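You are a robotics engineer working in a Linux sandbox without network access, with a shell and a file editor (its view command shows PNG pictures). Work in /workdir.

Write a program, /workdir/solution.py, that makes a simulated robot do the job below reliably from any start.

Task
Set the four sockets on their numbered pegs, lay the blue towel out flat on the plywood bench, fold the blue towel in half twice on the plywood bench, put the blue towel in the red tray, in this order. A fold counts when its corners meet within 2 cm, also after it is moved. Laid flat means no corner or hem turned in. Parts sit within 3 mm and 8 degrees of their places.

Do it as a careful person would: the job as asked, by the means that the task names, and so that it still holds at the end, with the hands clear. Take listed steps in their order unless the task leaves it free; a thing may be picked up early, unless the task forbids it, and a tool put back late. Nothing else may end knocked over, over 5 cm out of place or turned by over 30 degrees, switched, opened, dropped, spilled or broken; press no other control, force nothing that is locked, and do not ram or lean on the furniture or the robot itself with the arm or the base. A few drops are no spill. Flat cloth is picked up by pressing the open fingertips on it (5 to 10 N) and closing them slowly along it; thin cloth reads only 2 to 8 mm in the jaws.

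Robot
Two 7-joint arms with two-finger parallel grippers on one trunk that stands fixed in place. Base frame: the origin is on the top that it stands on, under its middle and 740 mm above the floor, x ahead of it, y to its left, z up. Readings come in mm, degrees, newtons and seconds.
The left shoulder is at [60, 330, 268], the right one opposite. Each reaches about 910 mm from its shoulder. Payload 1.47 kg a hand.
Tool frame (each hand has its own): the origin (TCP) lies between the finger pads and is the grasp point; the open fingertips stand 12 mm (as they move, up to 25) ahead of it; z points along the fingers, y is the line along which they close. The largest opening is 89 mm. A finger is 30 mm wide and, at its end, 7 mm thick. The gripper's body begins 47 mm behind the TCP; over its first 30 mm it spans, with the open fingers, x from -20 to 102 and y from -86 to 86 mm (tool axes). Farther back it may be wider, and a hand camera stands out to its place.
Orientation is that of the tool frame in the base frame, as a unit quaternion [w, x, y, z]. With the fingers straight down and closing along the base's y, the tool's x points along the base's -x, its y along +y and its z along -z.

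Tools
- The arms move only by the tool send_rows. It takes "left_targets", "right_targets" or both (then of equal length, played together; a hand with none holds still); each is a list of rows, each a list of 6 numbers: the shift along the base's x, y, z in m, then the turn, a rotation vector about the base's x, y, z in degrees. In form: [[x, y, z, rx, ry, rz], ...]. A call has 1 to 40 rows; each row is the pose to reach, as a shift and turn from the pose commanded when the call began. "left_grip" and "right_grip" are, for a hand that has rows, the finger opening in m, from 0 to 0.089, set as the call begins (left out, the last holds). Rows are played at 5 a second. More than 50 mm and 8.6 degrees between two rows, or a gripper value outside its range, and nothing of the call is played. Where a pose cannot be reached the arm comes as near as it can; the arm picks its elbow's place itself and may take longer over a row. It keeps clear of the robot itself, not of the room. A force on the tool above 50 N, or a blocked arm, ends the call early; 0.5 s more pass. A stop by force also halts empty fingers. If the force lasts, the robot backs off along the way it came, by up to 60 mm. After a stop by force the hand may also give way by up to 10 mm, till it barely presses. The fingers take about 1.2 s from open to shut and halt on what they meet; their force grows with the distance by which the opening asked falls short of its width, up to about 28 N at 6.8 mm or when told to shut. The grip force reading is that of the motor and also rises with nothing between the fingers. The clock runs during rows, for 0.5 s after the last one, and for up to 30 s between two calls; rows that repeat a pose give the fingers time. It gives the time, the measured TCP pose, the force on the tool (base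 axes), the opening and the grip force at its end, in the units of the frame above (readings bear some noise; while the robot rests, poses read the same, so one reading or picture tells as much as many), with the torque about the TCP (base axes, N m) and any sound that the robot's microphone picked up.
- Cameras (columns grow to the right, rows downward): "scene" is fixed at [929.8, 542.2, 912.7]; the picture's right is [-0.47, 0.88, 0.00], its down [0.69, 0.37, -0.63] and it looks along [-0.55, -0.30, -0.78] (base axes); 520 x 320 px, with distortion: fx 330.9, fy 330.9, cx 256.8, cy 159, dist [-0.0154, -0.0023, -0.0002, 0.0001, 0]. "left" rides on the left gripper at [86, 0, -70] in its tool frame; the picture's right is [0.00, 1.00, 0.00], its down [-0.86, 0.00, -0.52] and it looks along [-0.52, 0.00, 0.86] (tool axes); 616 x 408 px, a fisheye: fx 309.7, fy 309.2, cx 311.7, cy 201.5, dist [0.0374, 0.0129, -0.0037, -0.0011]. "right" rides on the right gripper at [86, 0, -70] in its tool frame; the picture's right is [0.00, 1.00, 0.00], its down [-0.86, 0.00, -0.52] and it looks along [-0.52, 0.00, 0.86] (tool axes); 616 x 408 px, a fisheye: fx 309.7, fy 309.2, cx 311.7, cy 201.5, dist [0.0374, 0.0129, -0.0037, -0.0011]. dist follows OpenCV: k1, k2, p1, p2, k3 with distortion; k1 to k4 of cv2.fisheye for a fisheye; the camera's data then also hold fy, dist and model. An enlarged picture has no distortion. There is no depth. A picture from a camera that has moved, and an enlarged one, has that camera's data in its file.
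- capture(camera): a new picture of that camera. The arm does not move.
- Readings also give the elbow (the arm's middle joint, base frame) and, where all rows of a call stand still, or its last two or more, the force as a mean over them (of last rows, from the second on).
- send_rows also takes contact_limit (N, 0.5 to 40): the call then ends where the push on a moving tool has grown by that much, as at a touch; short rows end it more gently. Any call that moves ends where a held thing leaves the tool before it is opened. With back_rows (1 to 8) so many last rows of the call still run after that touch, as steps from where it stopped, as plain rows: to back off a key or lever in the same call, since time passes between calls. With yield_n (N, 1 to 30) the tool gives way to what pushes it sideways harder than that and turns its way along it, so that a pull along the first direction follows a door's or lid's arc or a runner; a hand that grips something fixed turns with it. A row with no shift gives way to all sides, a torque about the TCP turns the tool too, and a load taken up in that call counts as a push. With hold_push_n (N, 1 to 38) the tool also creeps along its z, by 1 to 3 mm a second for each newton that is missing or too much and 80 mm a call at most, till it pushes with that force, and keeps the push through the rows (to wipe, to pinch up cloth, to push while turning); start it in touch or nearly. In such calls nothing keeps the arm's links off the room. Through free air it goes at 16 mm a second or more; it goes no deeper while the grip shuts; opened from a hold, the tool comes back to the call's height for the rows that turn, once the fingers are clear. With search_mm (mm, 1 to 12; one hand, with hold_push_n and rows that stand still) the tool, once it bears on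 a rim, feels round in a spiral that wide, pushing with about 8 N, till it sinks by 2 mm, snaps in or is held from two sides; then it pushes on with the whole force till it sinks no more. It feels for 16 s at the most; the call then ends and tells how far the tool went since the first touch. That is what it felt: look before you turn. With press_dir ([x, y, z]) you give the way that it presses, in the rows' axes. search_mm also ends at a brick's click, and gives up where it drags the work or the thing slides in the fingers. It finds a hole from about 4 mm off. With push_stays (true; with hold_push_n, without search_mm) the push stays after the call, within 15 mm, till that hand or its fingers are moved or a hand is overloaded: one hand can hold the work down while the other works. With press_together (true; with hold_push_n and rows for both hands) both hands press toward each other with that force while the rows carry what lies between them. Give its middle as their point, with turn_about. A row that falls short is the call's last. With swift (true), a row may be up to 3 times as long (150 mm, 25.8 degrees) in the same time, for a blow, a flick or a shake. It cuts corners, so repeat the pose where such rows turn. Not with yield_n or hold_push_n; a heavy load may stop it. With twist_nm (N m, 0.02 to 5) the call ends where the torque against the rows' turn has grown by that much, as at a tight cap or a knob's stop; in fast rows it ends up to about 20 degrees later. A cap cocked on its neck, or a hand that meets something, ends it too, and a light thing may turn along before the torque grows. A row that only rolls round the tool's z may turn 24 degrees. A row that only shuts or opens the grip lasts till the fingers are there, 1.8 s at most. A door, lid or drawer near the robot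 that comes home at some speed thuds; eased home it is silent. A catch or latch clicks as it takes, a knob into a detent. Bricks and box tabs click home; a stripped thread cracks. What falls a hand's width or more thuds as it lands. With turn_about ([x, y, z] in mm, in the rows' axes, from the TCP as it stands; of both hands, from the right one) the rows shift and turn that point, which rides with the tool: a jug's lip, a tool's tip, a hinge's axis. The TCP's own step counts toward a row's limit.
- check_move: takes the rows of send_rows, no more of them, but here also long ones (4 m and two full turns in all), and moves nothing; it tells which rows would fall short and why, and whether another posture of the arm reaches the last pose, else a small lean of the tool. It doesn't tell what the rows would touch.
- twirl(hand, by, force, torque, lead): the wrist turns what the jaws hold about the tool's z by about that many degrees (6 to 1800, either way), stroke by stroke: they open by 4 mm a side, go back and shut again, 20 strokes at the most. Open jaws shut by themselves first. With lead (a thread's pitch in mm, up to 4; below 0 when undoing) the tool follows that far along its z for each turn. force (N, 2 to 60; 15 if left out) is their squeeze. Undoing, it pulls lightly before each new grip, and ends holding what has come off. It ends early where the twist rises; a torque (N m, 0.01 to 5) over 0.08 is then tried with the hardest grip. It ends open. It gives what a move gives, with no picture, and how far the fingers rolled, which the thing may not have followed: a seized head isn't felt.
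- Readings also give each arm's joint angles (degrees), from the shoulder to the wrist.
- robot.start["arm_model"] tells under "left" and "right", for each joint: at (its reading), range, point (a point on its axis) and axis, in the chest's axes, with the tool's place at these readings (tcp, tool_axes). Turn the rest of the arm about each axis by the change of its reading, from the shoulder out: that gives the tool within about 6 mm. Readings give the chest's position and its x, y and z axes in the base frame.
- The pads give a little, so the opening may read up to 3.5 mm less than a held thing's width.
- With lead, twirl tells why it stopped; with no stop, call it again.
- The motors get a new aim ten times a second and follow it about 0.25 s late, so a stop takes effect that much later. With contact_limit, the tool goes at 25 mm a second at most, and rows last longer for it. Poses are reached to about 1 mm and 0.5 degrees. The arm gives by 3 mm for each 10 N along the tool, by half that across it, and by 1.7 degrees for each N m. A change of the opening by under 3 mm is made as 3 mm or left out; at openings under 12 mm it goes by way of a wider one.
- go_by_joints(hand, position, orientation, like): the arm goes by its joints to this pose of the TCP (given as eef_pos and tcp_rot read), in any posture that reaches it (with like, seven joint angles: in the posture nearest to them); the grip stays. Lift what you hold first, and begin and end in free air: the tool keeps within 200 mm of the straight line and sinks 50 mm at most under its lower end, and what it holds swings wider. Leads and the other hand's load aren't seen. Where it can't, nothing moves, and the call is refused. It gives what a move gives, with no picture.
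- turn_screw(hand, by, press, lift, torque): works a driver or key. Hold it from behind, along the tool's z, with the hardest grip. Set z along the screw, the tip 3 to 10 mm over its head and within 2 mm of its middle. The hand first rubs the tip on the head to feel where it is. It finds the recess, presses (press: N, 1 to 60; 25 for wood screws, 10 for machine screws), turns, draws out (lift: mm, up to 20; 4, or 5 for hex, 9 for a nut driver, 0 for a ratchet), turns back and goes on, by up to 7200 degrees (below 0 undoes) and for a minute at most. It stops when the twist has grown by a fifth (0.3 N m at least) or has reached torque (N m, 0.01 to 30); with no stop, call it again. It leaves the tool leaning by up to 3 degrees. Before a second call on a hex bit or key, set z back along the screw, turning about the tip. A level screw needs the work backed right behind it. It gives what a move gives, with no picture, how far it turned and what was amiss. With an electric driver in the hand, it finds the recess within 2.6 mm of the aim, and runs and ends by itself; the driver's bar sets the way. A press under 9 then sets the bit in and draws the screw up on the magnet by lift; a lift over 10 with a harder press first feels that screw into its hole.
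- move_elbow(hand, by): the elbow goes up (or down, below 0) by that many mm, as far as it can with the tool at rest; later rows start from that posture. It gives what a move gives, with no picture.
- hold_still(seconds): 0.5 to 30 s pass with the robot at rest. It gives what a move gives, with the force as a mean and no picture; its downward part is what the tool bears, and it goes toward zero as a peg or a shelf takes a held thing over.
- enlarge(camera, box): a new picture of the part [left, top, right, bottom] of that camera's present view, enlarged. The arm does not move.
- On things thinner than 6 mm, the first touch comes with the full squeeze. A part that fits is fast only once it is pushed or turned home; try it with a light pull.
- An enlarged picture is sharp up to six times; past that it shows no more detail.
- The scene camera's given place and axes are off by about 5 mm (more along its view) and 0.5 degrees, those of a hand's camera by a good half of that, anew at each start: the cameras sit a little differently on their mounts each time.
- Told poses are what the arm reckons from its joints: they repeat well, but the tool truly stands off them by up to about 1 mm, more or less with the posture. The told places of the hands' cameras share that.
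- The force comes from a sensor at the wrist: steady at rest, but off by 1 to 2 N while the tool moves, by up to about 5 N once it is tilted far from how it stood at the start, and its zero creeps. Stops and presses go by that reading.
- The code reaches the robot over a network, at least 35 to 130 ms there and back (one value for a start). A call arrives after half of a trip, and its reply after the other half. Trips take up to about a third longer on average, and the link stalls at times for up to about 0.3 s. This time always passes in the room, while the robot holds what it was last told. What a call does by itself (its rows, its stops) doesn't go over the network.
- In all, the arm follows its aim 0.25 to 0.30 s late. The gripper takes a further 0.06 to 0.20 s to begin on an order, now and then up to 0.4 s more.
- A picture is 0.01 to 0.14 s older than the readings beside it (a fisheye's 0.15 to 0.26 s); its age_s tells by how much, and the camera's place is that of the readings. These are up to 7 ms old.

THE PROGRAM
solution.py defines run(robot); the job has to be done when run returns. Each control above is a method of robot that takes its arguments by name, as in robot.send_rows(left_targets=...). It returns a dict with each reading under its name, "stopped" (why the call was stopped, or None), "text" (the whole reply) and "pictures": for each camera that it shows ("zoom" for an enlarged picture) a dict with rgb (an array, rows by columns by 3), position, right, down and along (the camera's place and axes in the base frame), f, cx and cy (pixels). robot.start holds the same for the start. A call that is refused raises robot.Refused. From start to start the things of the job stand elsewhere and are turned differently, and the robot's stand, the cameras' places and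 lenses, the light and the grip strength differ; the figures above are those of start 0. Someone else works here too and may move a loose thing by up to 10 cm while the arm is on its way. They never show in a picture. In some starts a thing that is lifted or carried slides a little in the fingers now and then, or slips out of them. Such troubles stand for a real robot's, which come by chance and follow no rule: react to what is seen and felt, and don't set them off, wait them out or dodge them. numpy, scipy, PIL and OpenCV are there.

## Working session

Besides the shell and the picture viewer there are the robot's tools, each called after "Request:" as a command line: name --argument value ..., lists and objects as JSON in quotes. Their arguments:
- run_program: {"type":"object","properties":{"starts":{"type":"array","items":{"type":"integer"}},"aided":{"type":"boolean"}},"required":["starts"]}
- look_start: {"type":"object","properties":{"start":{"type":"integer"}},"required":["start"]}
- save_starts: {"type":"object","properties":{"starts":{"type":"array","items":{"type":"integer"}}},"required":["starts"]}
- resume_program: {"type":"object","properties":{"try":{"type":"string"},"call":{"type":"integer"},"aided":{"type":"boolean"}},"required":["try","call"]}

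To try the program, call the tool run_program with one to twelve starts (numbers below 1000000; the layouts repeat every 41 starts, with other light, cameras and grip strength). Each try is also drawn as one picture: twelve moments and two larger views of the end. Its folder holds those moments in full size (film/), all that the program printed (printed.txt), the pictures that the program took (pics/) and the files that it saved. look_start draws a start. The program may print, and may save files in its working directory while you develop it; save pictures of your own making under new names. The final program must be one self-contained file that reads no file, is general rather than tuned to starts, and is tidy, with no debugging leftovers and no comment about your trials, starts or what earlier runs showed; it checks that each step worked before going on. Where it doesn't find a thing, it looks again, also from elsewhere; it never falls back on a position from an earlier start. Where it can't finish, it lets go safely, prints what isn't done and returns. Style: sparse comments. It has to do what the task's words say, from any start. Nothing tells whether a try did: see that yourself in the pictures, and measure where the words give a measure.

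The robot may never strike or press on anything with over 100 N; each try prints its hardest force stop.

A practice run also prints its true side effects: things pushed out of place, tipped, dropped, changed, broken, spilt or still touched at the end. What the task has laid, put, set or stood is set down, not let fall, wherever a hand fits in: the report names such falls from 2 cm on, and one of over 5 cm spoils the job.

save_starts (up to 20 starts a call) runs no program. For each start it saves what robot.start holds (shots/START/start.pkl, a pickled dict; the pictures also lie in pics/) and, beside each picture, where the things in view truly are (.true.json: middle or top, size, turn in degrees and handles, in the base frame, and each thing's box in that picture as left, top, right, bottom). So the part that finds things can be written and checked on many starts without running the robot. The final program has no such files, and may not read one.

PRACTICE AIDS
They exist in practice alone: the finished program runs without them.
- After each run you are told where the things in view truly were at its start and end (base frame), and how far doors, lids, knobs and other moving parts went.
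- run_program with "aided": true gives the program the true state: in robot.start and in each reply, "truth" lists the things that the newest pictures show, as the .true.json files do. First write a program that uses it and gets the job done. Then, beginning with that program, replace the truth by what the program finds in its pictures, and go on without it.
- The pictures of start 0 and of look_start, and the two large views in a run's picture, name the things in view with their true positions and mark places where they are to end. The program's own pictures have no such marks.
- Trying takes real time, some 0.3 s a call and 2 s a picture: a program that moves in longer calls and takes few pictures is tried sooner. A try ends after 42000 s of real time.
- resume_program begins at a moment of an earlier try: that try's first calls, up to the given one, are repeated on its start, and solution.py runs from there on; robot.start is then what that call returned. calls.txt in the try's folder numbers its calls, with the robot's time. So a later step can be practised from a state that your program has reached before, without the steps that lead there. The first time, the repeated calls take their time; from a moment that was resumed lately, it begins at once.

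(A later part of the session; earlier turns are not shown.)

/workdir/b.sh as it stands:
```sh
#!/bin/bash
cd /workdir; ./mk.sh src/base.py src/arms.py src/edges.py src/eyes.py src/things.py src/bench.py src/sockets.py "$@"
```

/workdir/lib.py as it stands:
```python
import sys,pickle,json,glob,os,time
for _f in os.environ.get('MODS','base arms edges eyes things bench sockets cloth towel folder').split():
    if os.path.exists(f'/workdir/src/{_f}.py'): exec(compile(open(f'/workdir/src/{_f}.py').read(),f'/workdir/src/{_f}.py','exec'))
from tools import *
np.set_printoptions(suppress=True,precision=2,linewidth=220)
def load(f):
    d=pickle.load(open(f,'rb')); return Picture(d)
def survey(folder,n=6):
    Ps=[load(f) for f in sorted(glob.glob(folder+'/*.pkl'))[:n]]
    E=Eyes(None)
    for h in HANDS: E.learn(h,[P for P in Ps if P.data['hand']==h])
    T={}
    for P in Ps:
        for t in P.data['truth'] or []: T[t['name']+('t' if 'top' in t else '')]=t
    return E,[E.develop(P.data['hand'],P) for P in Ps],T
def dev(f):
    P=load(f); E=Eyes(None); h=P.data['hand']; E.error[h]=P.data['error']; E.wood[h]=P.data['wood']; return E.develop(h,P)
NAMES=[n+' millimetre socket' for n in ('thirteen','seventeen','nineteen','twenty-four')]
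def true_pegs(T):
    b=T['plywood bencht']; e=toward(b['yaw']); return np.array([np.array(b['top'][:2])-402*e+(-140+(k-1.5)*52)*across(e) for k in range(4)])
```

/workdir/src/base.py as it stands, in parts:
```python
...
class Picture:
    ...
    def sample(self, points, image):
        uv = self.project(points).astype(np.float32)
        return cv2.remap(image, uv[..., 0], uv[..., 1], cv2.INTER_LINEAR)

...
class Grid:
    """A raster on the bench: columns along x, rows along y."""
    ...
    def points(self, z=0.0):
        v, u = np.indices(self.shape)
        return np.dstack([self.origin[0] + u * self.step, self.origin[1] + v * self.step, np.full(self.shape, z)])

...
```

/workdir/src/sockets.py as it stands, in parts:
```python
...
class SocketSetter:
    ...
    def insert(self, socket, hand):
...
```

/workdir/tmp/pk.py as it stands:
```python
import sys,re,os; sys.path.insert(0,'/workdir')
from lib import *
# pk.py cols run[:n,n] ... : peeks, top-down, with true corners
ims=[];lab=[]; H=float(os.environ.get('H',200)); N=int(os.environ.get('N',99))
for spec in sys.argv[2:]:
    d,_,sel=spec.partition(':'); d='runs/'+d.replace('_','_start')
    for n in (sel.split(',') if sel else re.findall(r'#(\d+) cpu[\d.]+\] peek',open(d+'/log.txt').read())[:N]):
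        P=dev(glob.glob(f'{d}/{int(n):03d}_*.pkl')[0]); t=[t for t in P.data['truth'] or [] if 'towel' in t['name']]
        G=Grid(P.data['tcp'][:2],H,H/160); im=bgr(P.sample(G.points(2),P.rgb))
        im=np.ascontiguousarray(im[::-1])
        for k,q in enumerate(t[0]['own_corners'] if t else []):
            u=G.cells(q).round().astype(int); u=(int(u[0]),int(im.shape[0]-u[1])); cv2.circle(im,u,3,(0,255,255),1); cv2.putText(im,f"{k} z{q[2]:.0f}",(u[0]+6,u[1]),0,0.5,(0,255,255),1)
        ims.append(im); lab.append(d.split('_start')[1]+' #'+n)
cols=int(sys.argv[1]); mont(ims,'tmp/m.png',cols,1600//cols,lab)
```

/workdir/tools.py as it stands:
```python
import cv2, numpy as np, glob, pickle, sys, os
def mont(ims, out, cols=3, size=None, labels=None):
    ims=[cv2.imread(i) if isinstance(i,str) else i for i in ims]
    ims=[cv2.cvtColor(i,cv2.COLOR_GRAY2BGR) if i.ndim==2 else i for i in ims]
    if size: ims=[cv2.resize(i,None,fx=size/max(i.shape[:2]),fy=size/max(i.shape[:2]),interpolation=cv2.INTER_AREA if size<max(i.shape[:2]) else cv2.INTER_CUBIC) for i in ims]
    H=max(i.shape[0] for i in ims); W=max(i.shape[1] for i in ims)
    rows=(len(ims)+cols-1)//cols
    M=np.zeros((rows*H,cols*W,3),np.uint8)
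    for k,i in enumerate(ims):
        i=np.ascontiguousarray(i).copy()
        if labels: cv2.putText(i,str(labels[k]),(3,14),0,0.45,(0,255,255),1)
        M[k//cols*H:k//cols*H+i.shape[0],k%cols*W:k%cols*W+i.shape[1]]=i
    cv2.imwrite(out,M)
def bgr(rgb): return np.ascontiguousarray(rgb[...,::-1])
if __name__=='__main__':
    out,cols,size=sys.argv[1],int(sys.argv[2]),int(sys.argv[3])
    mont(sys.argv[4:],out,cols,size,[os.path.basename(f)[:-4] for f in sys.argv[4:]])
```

View /workdir/tmp/m.png

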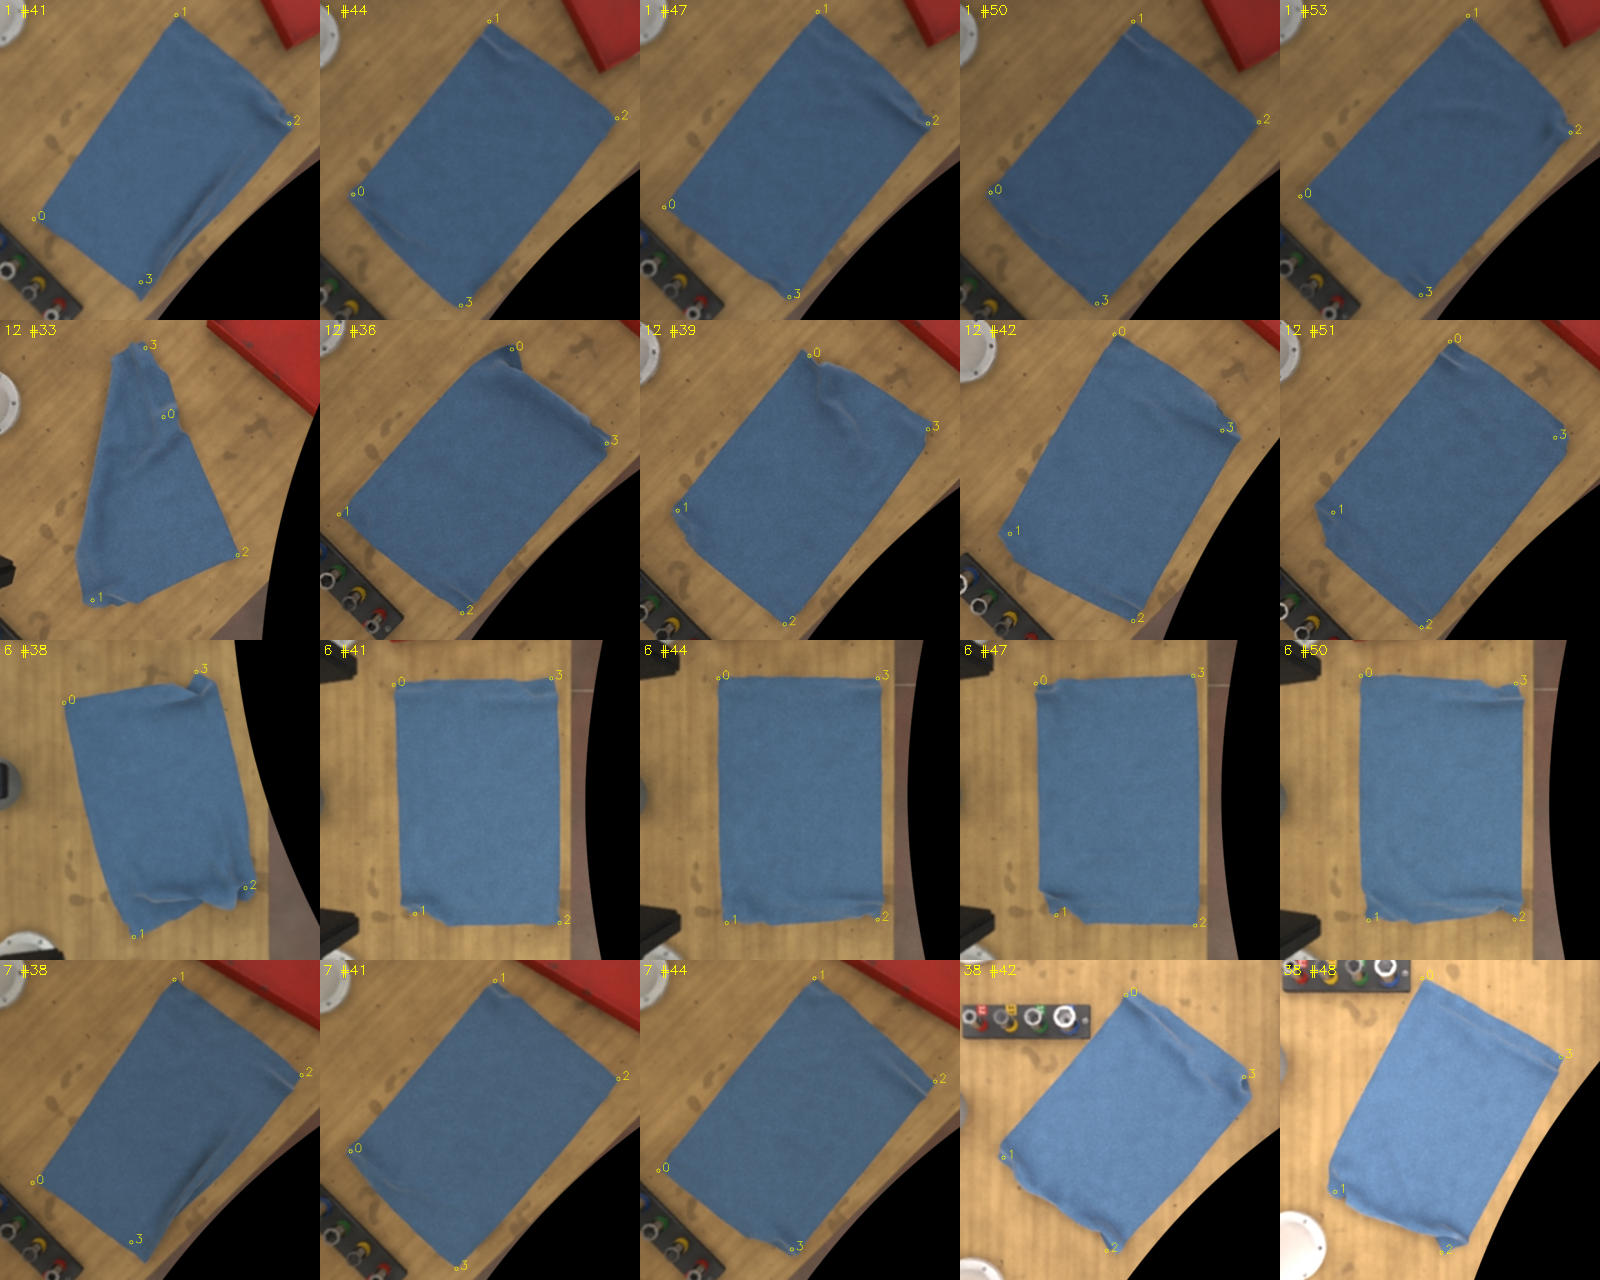

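```bash
cd /workdir && N=3 python3 tmp/pk.py 6 065_1 065_7 065_12 065_6 065_0 065_26 065_38 065_2; cp tmp/m.png tmp/m1.png; H=200 python3 tmp/pk.py 6 051_0:28 051_1:28 051_12:31 051_13:34 051_17:36 051_2:36 051_21:54 051_26:31 051_3:30 051_38:40 051_6:28 051_7:30
```

```text
(no output)
```

View /workdir/tmp/m1.png

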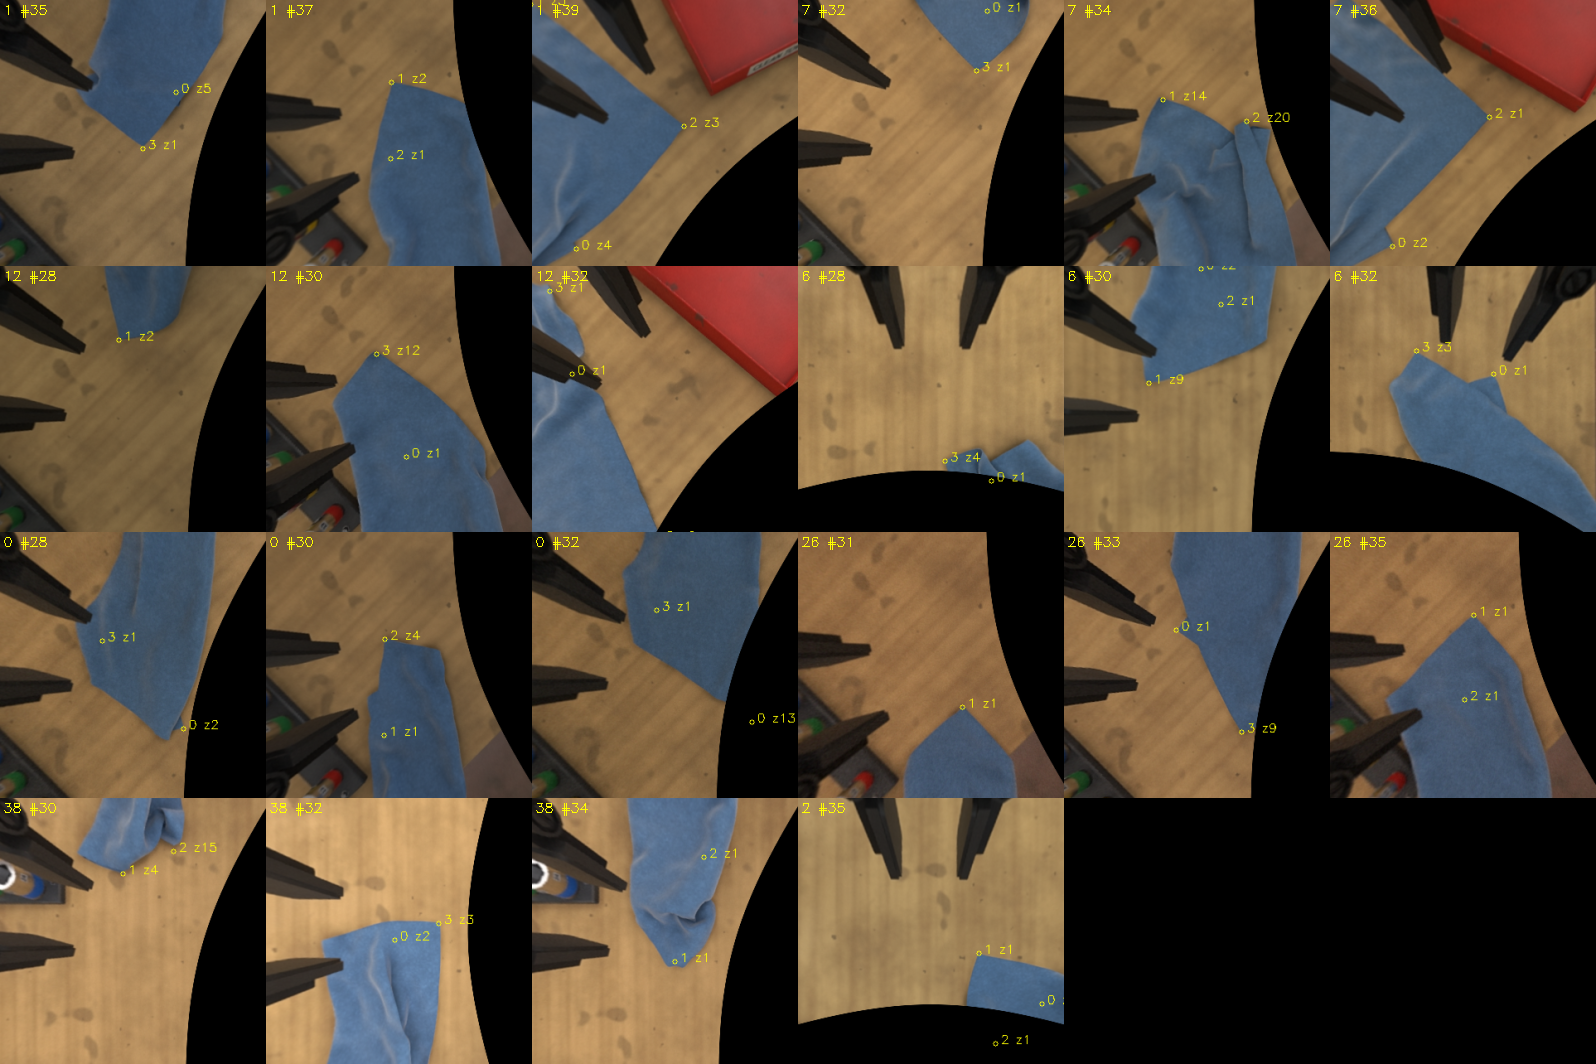

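View /workdir/tmp/m.png

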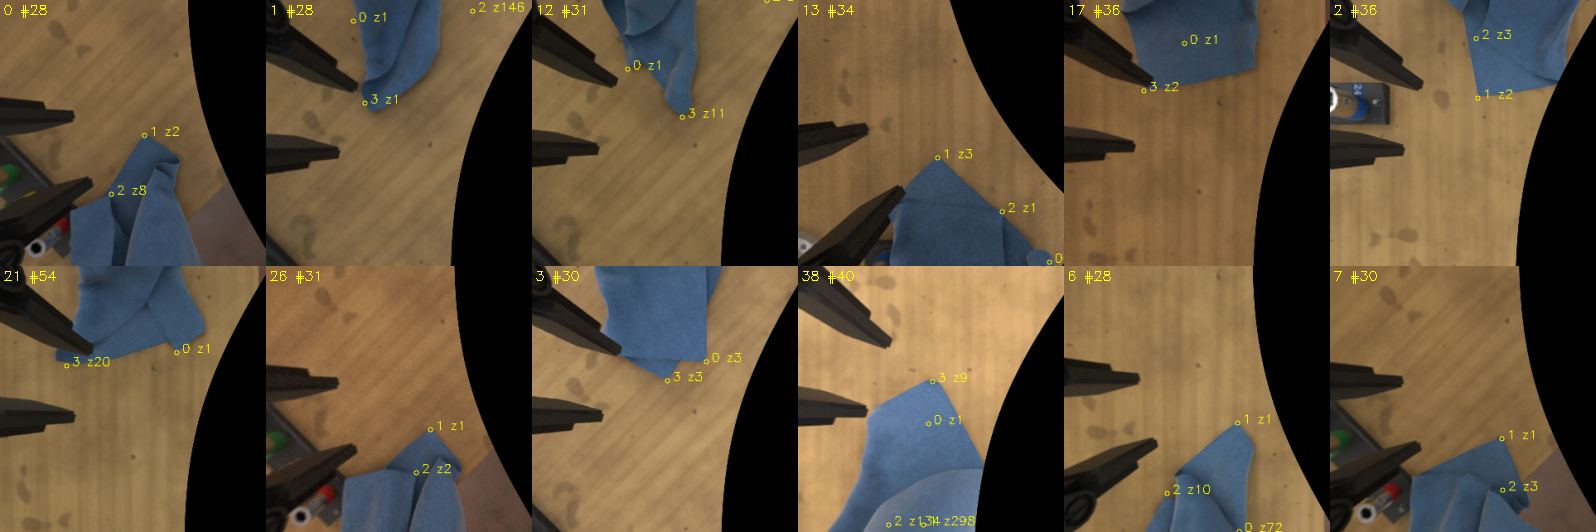

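```bash
cd /workdir && for s in 1 7 12 6; do grep -A1 "LOOK Sheet(area 9" runs/065_start$s/log.txt | grep -v "^--" | sed -E 's/01,23,03,12,02,13://; s/ +/ /g; s/misfit \[([0-9]+).*/m\1/' | cut -c1-230; echo; done; cat > tmp/cz.py <<'EOF'
import sys,re,os; sys.path.insert(0,'/workdir')
from lib import *
# cz.py cols run:n:corners ... : close-ups of corners in overhead looks
ims=[];lab=[]; H=float(os.environ.get('H',70))
for spec in sys.argv[2:]:
    d,n,ks=spec.split(':'); d='runs/'+d.replace('_','_start')
    P=dev(glob.glob(f'{d}/{int(n):03d}_*.pkl')[0]); t=[t for t in P.data['truth'] or [] if 'towel' in t['name']]
    for k in ks:
        q=t[0]['own_corners'][int(k)]; G=Grid(q[:2],H,H/100); im=np.ascontiguousarray(bgr(P.sample(G.points(2),P.rgb))[::-1]); im=cv2.convertScaleAbs(im,alpha=1.5)
        cv2.circle(im,(100,100),2,(0,255,255),1); ims.append(im); lab.append(f"{d.split('_start')[1]} #{n} c{k} z{q[2]:.0f}")
cols=int(sys.argv[1]); mont(ims,'tmp/m.png',cols,1600//cols,lab)
EOF
python3 tmp/cz.py 8 065_1:44:01 065_1:47:23 065_1:50:01 065_1:53:23 065_7:41:01 065_7:44:23 065_12:36:13 065_12:39:13 065_12:42:13 065_12:51:13 065_6:41:13 065_6:44:13
```

```text
[373.3 #44] LOOK Sheet(area 95.7 box 452x295 hid 0 ([ 342. -158.] a92 f7) ([624. 180.] a95 f6) ([400. 352.] a92 f3) ([144. 42.] a94 f6)) m27
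 T [[150, 45, 1], [397, 358, 2], [628, 183, 1], [345, -157, 9]] 0.96 17.0 [399, 442, 281, 290, 498, 518]
[431.8 #47] LOOK Sheet(area 95.0 box 449x292 hid 0 ([ 346. -190.] a86 f9) ([602. 127.] a99 f7) ([401. 322.] a92 f4) ([126. -25.] a96 f6)) m23
 T [[119, -26, 1], [397, 329, 3], [597, 126, 1], [346, -188, 11]] 0.95 17.0 [451, 402, 279, 285, 502, 520]
[489.8 #50] LOOK Sheet(area 96.5 box 450x295 hid 0 ([ 338. -156.] a91 f7) ([630. 173.] a95 f8) ([408. 352.] a94 f3) ([142. 41.] a96 f8)) m22
 T [[147, 47, 1], [406, 357, 2], [633, 174, 1], [340, -155, 11]] 0.97 14.0 [404, 441, 280, 292, 502, 516]
[548.0 #53] LOOK Sheet(area 95.8 box 450x292 hid 0 ([ 332. -188.] a91 f10) ([611. 114.] a111 f10) ([425. 315.] a93 f4) ([124. -6.] a94 f6)) m23
 T [[118, -6, 1], [423, 322, 2], [609, 110, 4], [337, -184, 11]] 0.96 18.0 [448, 401, 282, 282, 505, 513]
[609.4 #56] LOOK Sheet(area 95.5 box 451x295 hid 0 ([ 336. -158.] a91 f10) ([632. 171.] a93 f4) ([410. 339.] a108 f15) ([149. 51.] a109 f9)) m29
 T [[167, 54, 2], [417, 345, 4], [635, 176, 1], [342, -156, 12]] 0.95 22.0 [384, 443, 274, 276, 484, 507]

[399.3 #41] LOOK Sheet(area 96.7 box 451x296 hid 0 ([ 318. -188.] a93 f5) ([609. 149.] a93 f4) ([389. 322.] a100 f9) ([122. 17.] a96 f6)) m25
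 T [[126, 19, 1], [388, 328, 1], [612, 150, 1], [318, -194, 1]] 0.97 18.0 [405, 453, 287, 286, 503, 527]
[457.2 #44] LOOK Sheet(area 96.0 box 449x295 hid 0 ([ 358. -174.] a97 f9) ([607. 136.] a95 f5) ([393. 321.] a102 f7) ([116. -19.] a92 f6)) m31
 T [[108, -23, 1], [391, 326, 2], [609, 138, 2], [350, -166, 1]] 0.97 18.0 [449, 399, 281, 288, 526, 494]

[330.6 #36] LOOK Sheet(area 91.5 box 440x294 hid 0 ([601. 124.] a110 f14) ([429. 287.] a84 f8) ([118. -20.] a98 f4) ([ 338. -197.] a100 f5)) m33
 T [[426, 281, 26], [113, -18, 4], [336, -197, 5], [598, 110, 1]] 0.9 27.0 [433, 404, 244, 286, 487, 502]
[389.5 #39] LOOK Sheet(area 93.9 box 450x296 hid 0 ([614. 202.] a107 f7) ([383. 331.] a102 f13) ([148. 40.] a109 f10) ([ 352. -163.] a91 f4)) m40
 T [[395, 324, 1], [157, 43, 1], [351, -163, 4], [611, 190, 1]] 0.94 30.0 [368, 438, 254, 283, 489, 477]
[444.2 #42] LOOK Sheet(area 95.4 box 449x296 hid 0 ([ 371. -166.] a100 f6) ([565. 166.] a111 f12) ([342. 349.] a93 f4) ([131. -9.] a118 f9)) m44
 T [[338, 353, 9], [149, -9, 1], [372, -167, 6], [534, 179, 1]] 0.95 21.0 [408, 382, 262, 273, 521, 428]
[501.3 #45] LOOK Sheet(area 93.6 box 449x294 hid 0 ([612. 175.] a113 f12) ([403. 346.] a98 f6) ([159. 56.] a110 f14) ([ 332. -164.] a95 f3)) m48
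 T [[399, 348, 11], [190, 65, 3], [331, -165, 4], [613, 168, 1]] 0.93 25.0 [352, 436, 280, 270, 518, 435]
[553.1 #48] LOOK Sheet(area 94.8 box 447x296 hid 0 ([568. 165.] a109 f9) ([349. 352.] a95 f4) ([133. 0.] a115 f9) ([ 371. -166.] a95 f4)) m44
 T [[345, 355, 9], [158, 0, 4], [370, -166, 6], [536, 174, 1]] 0.94 24.0 [401, 378, 263, 269, 522, 416]
[613.7 #51] LOOK Sheet(area 96.3 box 449x296 hid 0 ([403. 343.] a101 f8) ([153. 50.] a121 f10) ([174. -25.] a149 f20) ([ 346. -171.] a92 f4)) m42
 T [[397, 346, 10], [185, 36, 3], [345, -172, 3], [588, 172, 1]] 0.96 16.0 [376, 421, 259, 262, 521, 425]

[431.2 #41] LOOK Sheet(area 95.5 box 448x295 hid 0 ([ 480. -218.] a89 f6) ([465. 222.] a92 f7) ([185. 212.] a91 f5) ([ 205. -194.] a111 f15)) m33
 T [[180, 213, 3], [218, -203, 1], [480, -219, 8], [465, 224, 2]] 0.95 22.0 [418, 443, 285, 263, 526, 493]
[485.2 #44] LOOK Sheet(area 96.9 box 449x296 hid 0 ([ 470. -219.] a103 f12) ([470. 210.] a90 f7) ([185. 215.] a89 f5) ([ 193. -222.] a98 f5)) m16
 T [[181, 214, 6], [197, -229, 9], [470, -223, 3], [470, 214, 1]] 0.97 14.0 [443, 437, 289, 273, 524, 520]
[535.7 #47] LOOK Sheet(area 95.2 box 450x294 hid 0 ([ 478. -229.] a91 f5) ([474. 218.] a92 f3) ([194. 201.] a103 f9) ([ 219. -210.] a131 f26) ([ 279. -228.] a152 f24)) m31
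 T [[189, 205, 2], [226, -214, 9], [478, -233, 7], [474, 220, 2]] 0.95 20.0 [421, 453, 285, 253, 525, 500]
[592.4 #50] LOOK Sheet(area 94.3 box 448x296 hid 0 ([ 473. -206.] a87 f9) ([467. 212.] a100 f13) ([193. 227.] a92 f6) ([ 201. -211.] a109 f10)) m27
 T [[188, 228, 5], [202, -216, 14], [466, -215, 7], [468, 213, 2]] 0.96 20.0 [444, 428, 280, 264, 523, 505]
```

View /workdir/tmp/m.png

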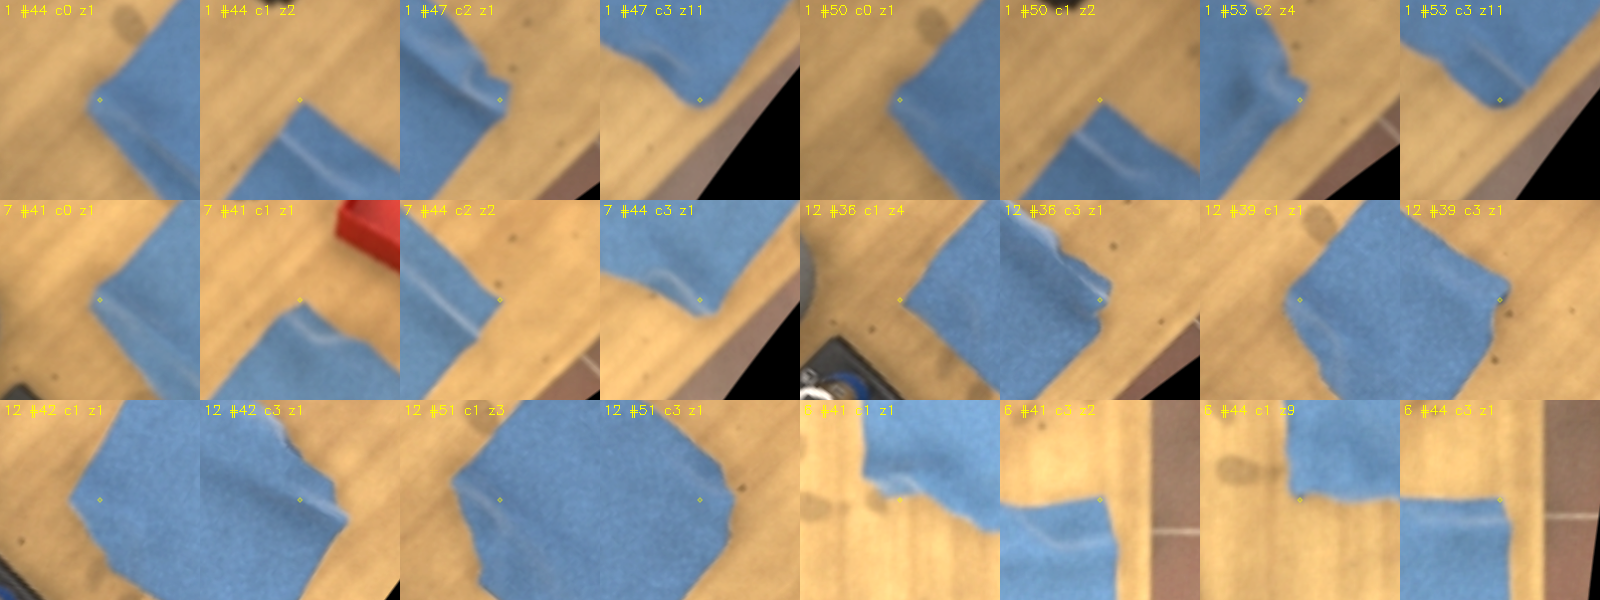

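```bash
cd /workdir && ls && wc -l *.py && cat t.sh && cat base.py arms.py
```

```text
__pycache__
b.sh
exp
last.sh
lg.sh
lib.py
log.txt
looks.py
mk.sh
old
pics
runs
shots
show.sh
solution.py
src
start0
sum.py
t.sh
t_col.py
t_fing.py
t_fk.py
t_geo.py
t_lay.py
t_rail.py
t_sock.py
t_x.py
tmp
tools.py
z.sh
    20 lib.py
    18 looks.py
  2243 solution.py
    16 sum.py
    26 t_col.py
    41 t_fing.py
    14 t_fk.py
    18 t_geo.py
    16 t_lay.py
    70 t_rail.py
    33 t_sock.py
    11 t_x.py
    17 tools.py
  2543 total
#!/bin/bash
cd /workdir; ./b.sh src/cloth.py src/towel.py src/folder.py src/dbg.py src/dbg2.py "$@"cat: base.py: No such file or directory
cat: arms.py: No such file or directory
```

```bash
cd /workdir && cat towel.py
```

```text
cat: towel.py: No such file or directory
```

```bash
cd /workdir && cat folder.py cloth.py
```

```text
cat: folder.py: No such file or directory
cat: cloth.py: No such file or directory
```

```bash
cd /workdir && cat b.sh && wc -l src/*.py && cat src/base.py src/arms.py
```

```text
#!/bin/bash
cd /workdir; ./mk.sh src/base.py src/arms.py src/edges.py src/eyes.py src/things.py src/bench.py src/sockets.py "$@"
   243 src/arms.py
   160 src/base.py
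    93 src/bench.py
   146 src/cloth.py
    87 src/dbg.py
    54 src/dbg2.py
    38 src/edges.py
    84 src/eyes.py
   252 src/folder.py
   380 src/sockets.py
   261 src/things.py
   378 src/towel.py
  2176 total
import copy
import itertools
import math

import cv2
import numpy as np
from scipy import ndimage, optimize, spatial
from scipy.spatial.transform import Rotation

HANDS = ("left", "right")
OPEN = 89.0
UP = np.array([0.0, 0.0, 1.0])


class Trouble(Exception):
    pass


def other(hand):
    return "right" if hand == "left" else "left"


def wrap(angle, period=360.0):
    return (angle + period / 2) % period - period / 2


def unit(v):
    v = np.asarray(v, float)
    return v / max(np.linalg.norm(v), 1e-9)


def heading(v):
    return math.degrees(math.atan2(v[1], v[0]))


def toward(angle):
    return np.array([math.cos(math.radians(angle)), math.sin(math.radians(angle))])


def at(xy, z):
    return np.array([xy[0], xy[1], z], float)


def dist(a, b):
    return float(np.linalg.norm(np.asarray(a, float) - np.asarray(b, float)))


def across(v):
    return np.array([-v[1], v[0]])


def pose(xy, z, yaw, lean=(0.0, 0.0)):
    """Position, heading of the camera side, and the level direction (degrees long) in which the fingers swing."""
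    return np.array([xy[0], xy[1], z, yaw, lean[0], lean[1]], float)


def swing(lean):
    return Rotation.from_rotvec([lean[1], -lean[0], 0.0], degrees=True)


def tool_rot(p):
    return swing(p[4:]) * Rotation.from_euler("ZX", [p[3], 180.0], degrees=True)


def pose_of(pos, rot, near_yaw):
    fingers = rot.apply(UP)
    lean = unit(fingers[:2]) * math.degrees(math.acos(np.clip(-fingers[2], -1, 1)))
    yaw = heading((swing(lean).inv() * rot).apply([1, 0, 0]))
    return pose(pos, pos[2], near_yaw + wrap(yaw - near_yaw), lean)


def pitched(xy, z, yaw, pitch):
    return pose(xy, z, yaw, pitch * toward(yaw))


def raised(p, by):
    return p + [0, 0, by, 0, 0, 0]


class Picture:
    def __init__(self, data):
        self.data = data
        self.rgb = np.ascontiguousarray(data["rgb"]).astype(np.uint8)
        self.pos = np.array(data["position"], float)
        self.axes = np.array([data["right"], data["down"], data["along"]], float)
        self.f = np.array([data["f"], data.get("fy", data["f"])], float)
        self.c = np.array([data["cx"], data["cy"]], float)
        self.model = data.get("model")
        self.k = np.array(data.get("dist", np.zeros(5)), float)
        self.h, self.w = self.rgb.shape[:2]

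    def project(self, points):
        q = (np.asarray(points, float) - self.pos) @ self.axes.T
        k = self.k
        if self.model == "fisheye":
            r = np.maximum(np.hypot(q[..., 0], q[..., 1]), 1e-9)
            t = np.arctan2(r, q[..., 2])
            t2 = t * t
            bent = t * (1 + t2 * (k[0] + t2 * (k[1] + t2 * (k[2] + t2 * k[3]))))
            uv = q[..., :2] * (np.where(t < 1.4, bent, 9.0) / r)[..., None]
        else:
            uv = q[..., :2] / np.maximum(q[..., 2:], 1e-3)
            r2 = np.minimum((uv ** 2).sum(-1, keepdims=True), 2.0)
            uv = uv * (1 + r2 * (k[0] + r2 * k[1]))
        return uv * self.f + self.c

    def rays(self, pixels):
        uv = (np.asarray(pixels, float) - self.c) / self.f
        bent = np.maximum(np.linalg.norm(uv, axis=-1, keepdims=True), 1e-9)
        k, t = self.k, bent
        for _ in range(8):
            t2 = t * t
            if self.model == "fisheye":
                t = bent / (1 + t2 * (k[0] + t2 * (k[1] + t2 * (k[2] + t2 * k[3]))))
            else:
                t = bent / (1 + t2 * (k[0] + t2 * k[1]))
        if self.model != "fisheye":
            t = np.arctan(t)
        return np.concatenate([uv / bent * np.sin(t), np.cos(t)], -1) @ self.axes

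    def on_plane(self, pixels, z):
        d = self.rays(pixels)
        return self.pos + d * ((z - self.pos[2]) / np.minimum(d[..., 2:], -1e-3))

    def shows(self, points, margin=0):
        uv = self.project(points)
        return ((uv >= margin) & (uv <= np.array([self.w, self.h]) - 1 - margin)).all(-1)

    def sample(self, points, image):
        uv = self.project(points).astype(np.float32)
        return cv2.remap(image, uv[..., 0], uv[..., 1], cv2.INTER_LINEAR)

    def placed(self, pos, axes):
        twin = copy.copy(self)
        twin.pos, twin.axes = pos, axes
        return twin

    def nudged(self, error):
        """Corrected by a shift along the camera's own axes and a roll."""
        turn = Rotation.from_rotvec(error[3] * self.axes[2], degrees=True)
        return self.placed(self.pos + error[:3] @ self.axes, turn.apply(self.axes))


class Grid:
    """A raster on the bench: columns along x, rows along y."""

    def __init__(self, centre, half, step):
        self.step = step
        self.shape = tuple(int(2 * h / step) + 1 for h in np.broadcast_to(half, 2)[::-1])
        self.origin = np.asarray(centre[:2], float) - (np.array(self.shape[::-1]) - 1) * step / 2

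    def points(self, z=0.0):
        v, u = np.indices(self.shape)
        return np.dstack([self.origin[0] + u * self.step, self.origin[1] + v * self.step, np.full(self.shape, z)])

    def xy(self, cells):
        return self.origin + np.asarray(cells, float) * self.step

    def cells(self, xy):
        return (np.asarray(xy, float)[..., :2] - self.origin) / self.step
def fingertip(opening):
    return 25 - 13 * (opening / OPEN) ** 2.6


def hand_points(opening):
    """The hand's outside, in tool axes."""
    steps = ((0, 0), (7, 0), (7, 9), (13, 19), (13, 32), (23, 42), (38, 58))
    fingers = [(x, side * (opening / 2 + out), fingertip(opening) - back)
               for x in np.linspace(-15, 15, 5) for out, back in steps for side in (1, -1)]
    blocks = (((-20, 20), (-45, -15, 15, 45), (-47,)), ((-38, 38), (-45, -15, 15, 45), (-70, -100, -150, -210)),
              ((-72,), (-25, 0, 25), (-85, -105, -125)), ((55, 75, 102), (-18, 0, 18), (-52, -85)))
    return np.array(fingers + [p for block in blocks for p in itertools.product(*block)], float)


def hand_gap(a, b):
    if dist(a[:3], b[:3]) > 480:
        return math.inf
    return spatial.distance.cdist(*(p[:3] + tool_rot(p).apply(hand_points(40)) for p in (a, b))).min()


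class Arms:
    """Both arms in absolute terms. Yaw is not wrapped, so that it follows the last joint."""

    def __init__(self, robot):
        self.robot = robot
        self.now = {}
        self.aim = {}
        self.moving = False
        self.note(robot.start)
        model = robot.start["arm_model"]
        self.shoulder = {h: np.array(model[h]["point"][0]) + robot.start["chest position"] for h in HANDS}
        for hand in HANDS:
            sign = -np.sign(model[hand]["axis"][0][2])
            self.aim[hand] = pose(self.pos(hand), 0, self.azimuth(hand, self.pos(hand)) + sign * self.joints(hand)[6])
            self.settle(hand)

    def note(self, reply):
        self.now.update({k: v for k, v in reply.items() if k != "pictures"})
        return reply

    def pos(self, hand):
        return np.array(self.now[hand + "_eef_pos"], float)

    def rot(self, hand):
        w, x, y, z = self.now[hand + "_tcp_rot"]
        return Rotation.from_quat([x, y, z, w])

    def force(self, hand):
        return np.array(self.now[hand + "_wrist_force"], float)

    def width(self, hand):
        return float(self.now[hand + "_grip_width"])

    def joints(self, hand):
        return np.array(self.now[hand + "_joint angles"], float)

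    def outward(self, hand, xy):
        return unit(np.asarray(xy[:2]) - self.shoulder[hand][:2])

    def azimuth(self, hand, xy):
        return heading(self.outward(hand, xy))

    def radius(self, hand, xy):
        return dist(xy[:2], self.shoulder[hand][:2])

    def wrist(self, hand, p):
        """Where the wrist comes to stand, from the shoulder."""
        return p[:3] + swing(p[4:]).apply(at(-76 * self.outward(hand, p), 247)) - self.shoulder[hand]

    def stretch(self, hand, p):
        wrist = self.wrist(hand, p)
        if wrist[2] < 0 and math.hypot(*wrist[:2]) < 300:
            wrist[2] = 0
        return float(np.linalg.norm(wrist))

    def strain(self, hand, p):
        """How awkward a pose is for the arm."""
        twist, stretch = abs(p[3] - self.azimuth(hand, p)), self.stretch(hand, p)
        apart = min(self.radius(other(hand), p[:3] + swing(p[4:]).apply(UP * back)) for back in (80, 247))
        if twist > 155 or not 130 < stretch < 665 or apart < 228 or abs(heading(self.wrist(hand, p))) > 135:
            return math.inf
        return ((twist / 100) ** 2 + (max(0, 190 - stretch) / 25) ** 2 + (max(0, stretch - 570) / 40) ** 2
                + (max(0, 280 - apart) / 30) ** 2 + math.hypot(*p[4:]) / 30)

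    def reaching(self, hand, xy, z, yaw=None):
        """Fingers as nearly down as the arm's length allows."""
        yaw = self.aim[hand][3] if yaw is None else yaw
        out = self.outward(hand, xy)
        sense = 1 if self.stretch(hand, pose(xy, z, yaw)) > 400 else -1
        for lean in range(0, 64, 3):
            p = pose(xy, z, yaw, sense * lean * out)
            if 190 < self.stretch(hand, p) < 620:
                break
        return p

    def settle(self, hand):
        """Take the measured pose as the commanded one."""
        self.aim[hand] = pose_of(self.pos(hand), self.rot(hand), self.aim[hand][3])

    def easy_yaw(self, hand, xy, yaw, period=360.0):
        """The equivalent of yaw that keeps the last joint nearest its middle."""
        middle = self.azimuth(hand, xy)
        return middle + wrap(yaw - middle, period)

    def here(self, hand, xy=None, z=None, yaw=None, lean=None):
        now = self.aim[hand]
        return pose(now if xy is None else xy, now[2] if z is None else z,
                    now[3] if yaw is None else yaw, now[4:] if lean is None else lean)

    def rows(self, hand, poses):
        start = self.aim[hand]
        back = tool_rot(start).inv()
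        return [[float(v) for v in np.r_[(p[:3] - start[:3]) / 1000, (tool_rot(p) * back).as_rotvec(degrees=True)]]
                for p in poses]

    def send(self, tracks, grips=None, **options):
        """One call; tracks maps a hand to its poses, row by row. Tells whether it was cut short."""
        for hand, poses in tracks.items():
            options[hand + "_targets"] = self.rows(hand, poses)
        for hand, opening in (grips or {}).items():
            options[hand + "_grip"] = float(np.clip(opening, 0, OPEN)) / 1000
        reply = self.note(self.robot.send_rows(**options))
        self.moving = True
        halt = reply["stopped"] or next((key for key in reply if "out of reach" in key), None)
        for hand, poses in tracks.items():
            self.aim[hand] = np.array(poses[-1], float)
            if halt or "hold_push_n" in options:
                self.settle(hand)
        return halt

    def tracks(self, ways, speed):
        """Rows through the way points of each hand, leg by leg in step."""
        here = {h: self.aim[h] for h in ways}
        tracks = {h: [] for h in ways}
        for leg in range(len(next(iter(ways.values())))):
            count = 0
            for h in ways:
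                step = ways[h][leg] - here[h]
                sinking = step[2] < 0 and ways[h][leg][2] < 130
                count = max(count, math.ceil(np.linalg.norm(step[:3]) / min(speed / 5, 48) - 0.01),
                            math.ceil(-step[2] / 18 - 0.01) * sinking,
                            math.ceil((abs(step[3]) + np.linalg.norm(step[4:])) / 8.4 - 0.01))
            for h in ways:
                tracks[h] += list(np.linspace(here[h], ways[h][leg], count + 1)[1:])
                here[h] = ways[h][leg]
        return {h: t or [ways[h][-1]] for h, t in tracks.items()}

    def way(self, hand, goal, z, start=None):
        """Up to height z, round the arm's own foot, and down."""
        start = self.aim[hand] if start is None else start
        a, b = raised(start, max(0, z - start[2])), raised(goal, max(0, z - goal[2]))
        points, first, last = [a], self.azimuth(hand, a), self.azimuth(hand, b)
        nearest = min(self.radius(hand, p) for p in np.linspace(a, b, 11))
        if nearest < 220 and abs(last - first) > 30:
            for share in np.linspace(0, 1, 2 + int(abs(last - first) / 30))[1:-1]:
                radius = max(230, (1 - share) * self.radius(hand, a) + share * self.radius(hand, b))
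                xy = self.shoulder[hand][:2] + radius * toward(first + share * (last - first))
                points.append(np.r_[xy, (a + share * (b - a))[2:]])
        return points + [b, goal]

    def withdraw(self, hand, z):
        """Up to height z; where that is barred, back along the fingers or away from the robot."""
        for _ in range(4):
            p = self.aim[hand]
            if p[2] > z - 3 or not self.attempt({hand: [self.here(hand, z=z)]}):
                return
            p = self.aim[hand]
            for way in (swing(p[4:]).apply(UP), at(unit(p[:2]), 1), at(self.outward(hand, p), 1),
                        at(self.outward(other(hand), p), 0.3)):
                steps = [p + np.r_[d * way, 0, 0, 0] for d in (10, 20, 30)]
                if self.possible({hand: steps}) and not self.attempt({hand: steps[-1:]}):
                    break

    def astray(self, hand):
        """Whether the upper arm has rolled so far that rows may soon lead nowhere."""
        return abs(self.joints(hand)[2]) > 65

    def unwind(self, hand, goal, like):
        self.withdraw(hand, 220)
        x, y, z, w = tool_rot(goal).as_quat()
        try:
            self.note(self.robot.go_by_joints(hand=hand, position=goal[:3].tolist(), orientation=[w, x, y, z], like=like))
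        except self.robot.Refused:
            return
        self.aim[hand], self.moving = goal, True
        self.settle(hand)

    def clashes(self, tracks):
        """Whether these rows bring one hand against the other."""
        least = min(20, hand_gap(*self.aim.values()) - 2)
        return any(hand_gap(*row) < least for row in zip(*(tracks.get(h, itertools.repeat(self.aim[h])) for h in HANDS)))

    def possible(self, ways):
        if self.clashes(self.tracks(ways, 240)):
            return False
        here = {h: self.aim[h] for h in ways}
        tracks = {h: [] for h in ways}
        for leg in zip(*ways.values()):
            if all(np.allclose(p, here[h]) for h, p in zip(ways, leg)):
                continue
            count = 1 + int(max(np.abs(p - here[h])[3:].sum() for h, p in zip(ways, leg)) / 60)
            for h, p in zip(ways, leg):
                tracks[h] += list(np.linspace(here[h], p, count + 1)[1:])
                here[h] = p
        if not any(tracks.values()):
            return True
        picks = np.unique(np.linspace(0, max(map(len, tracks.values())) - 1, 40).round().astype(int))
        try:
            reply = self.robot.check_move(**{h + "_targets": self.rows(h, np.array(t)[picks]) for h, t in tracks.items()})
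        except self.robot.Refused:
            return False
        return not any("fall short" in key for key in reply)

    def attempt(self, ways, speed=240.0, grips=None, **options):
        tracks = self.tracks(ways, speed)
        if self.clashes(tracks):
            return "the hands would touch"
        while True:
            total = len(next(iter(tracks.values())))
            count = 1
            while count < min(40, total) and all(
                    np.abs(t[count][3:] - self.aim[h][3:]).sum() < 170 for h, t in tracks.items()):
                count += 1
            halt = self.send({h: t[:count] for h, t in tracks.items()}, grips, **options)
            if halt or count == total:
                return halt
            tracks, grips = {h: t[count:] for h, t in tracks.items()}, None

    def follow(self, ways, **options):
        halt = self.attempt(ways, **options)
        if halt:
            raise Trouble("a move was cut short: " + halt)

    def move(self, hand, *way, grip=None, **options):
        self.follow({hand: list(way)}, grips=None if grip is None else {hand: grip}, **options)

    def grip(self, hands, opening, rows=1, **options):
        hands = [hands] if isinstance(hands, str) else hands
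        return self.send({h: [self.aim[h]] * rows for h in hands}, {h: opening for h in hands}, **options)

    def wait(self, seconds):
        self.note(self.robot.hold_still(seconds=seconds))
        self.moving = False
```

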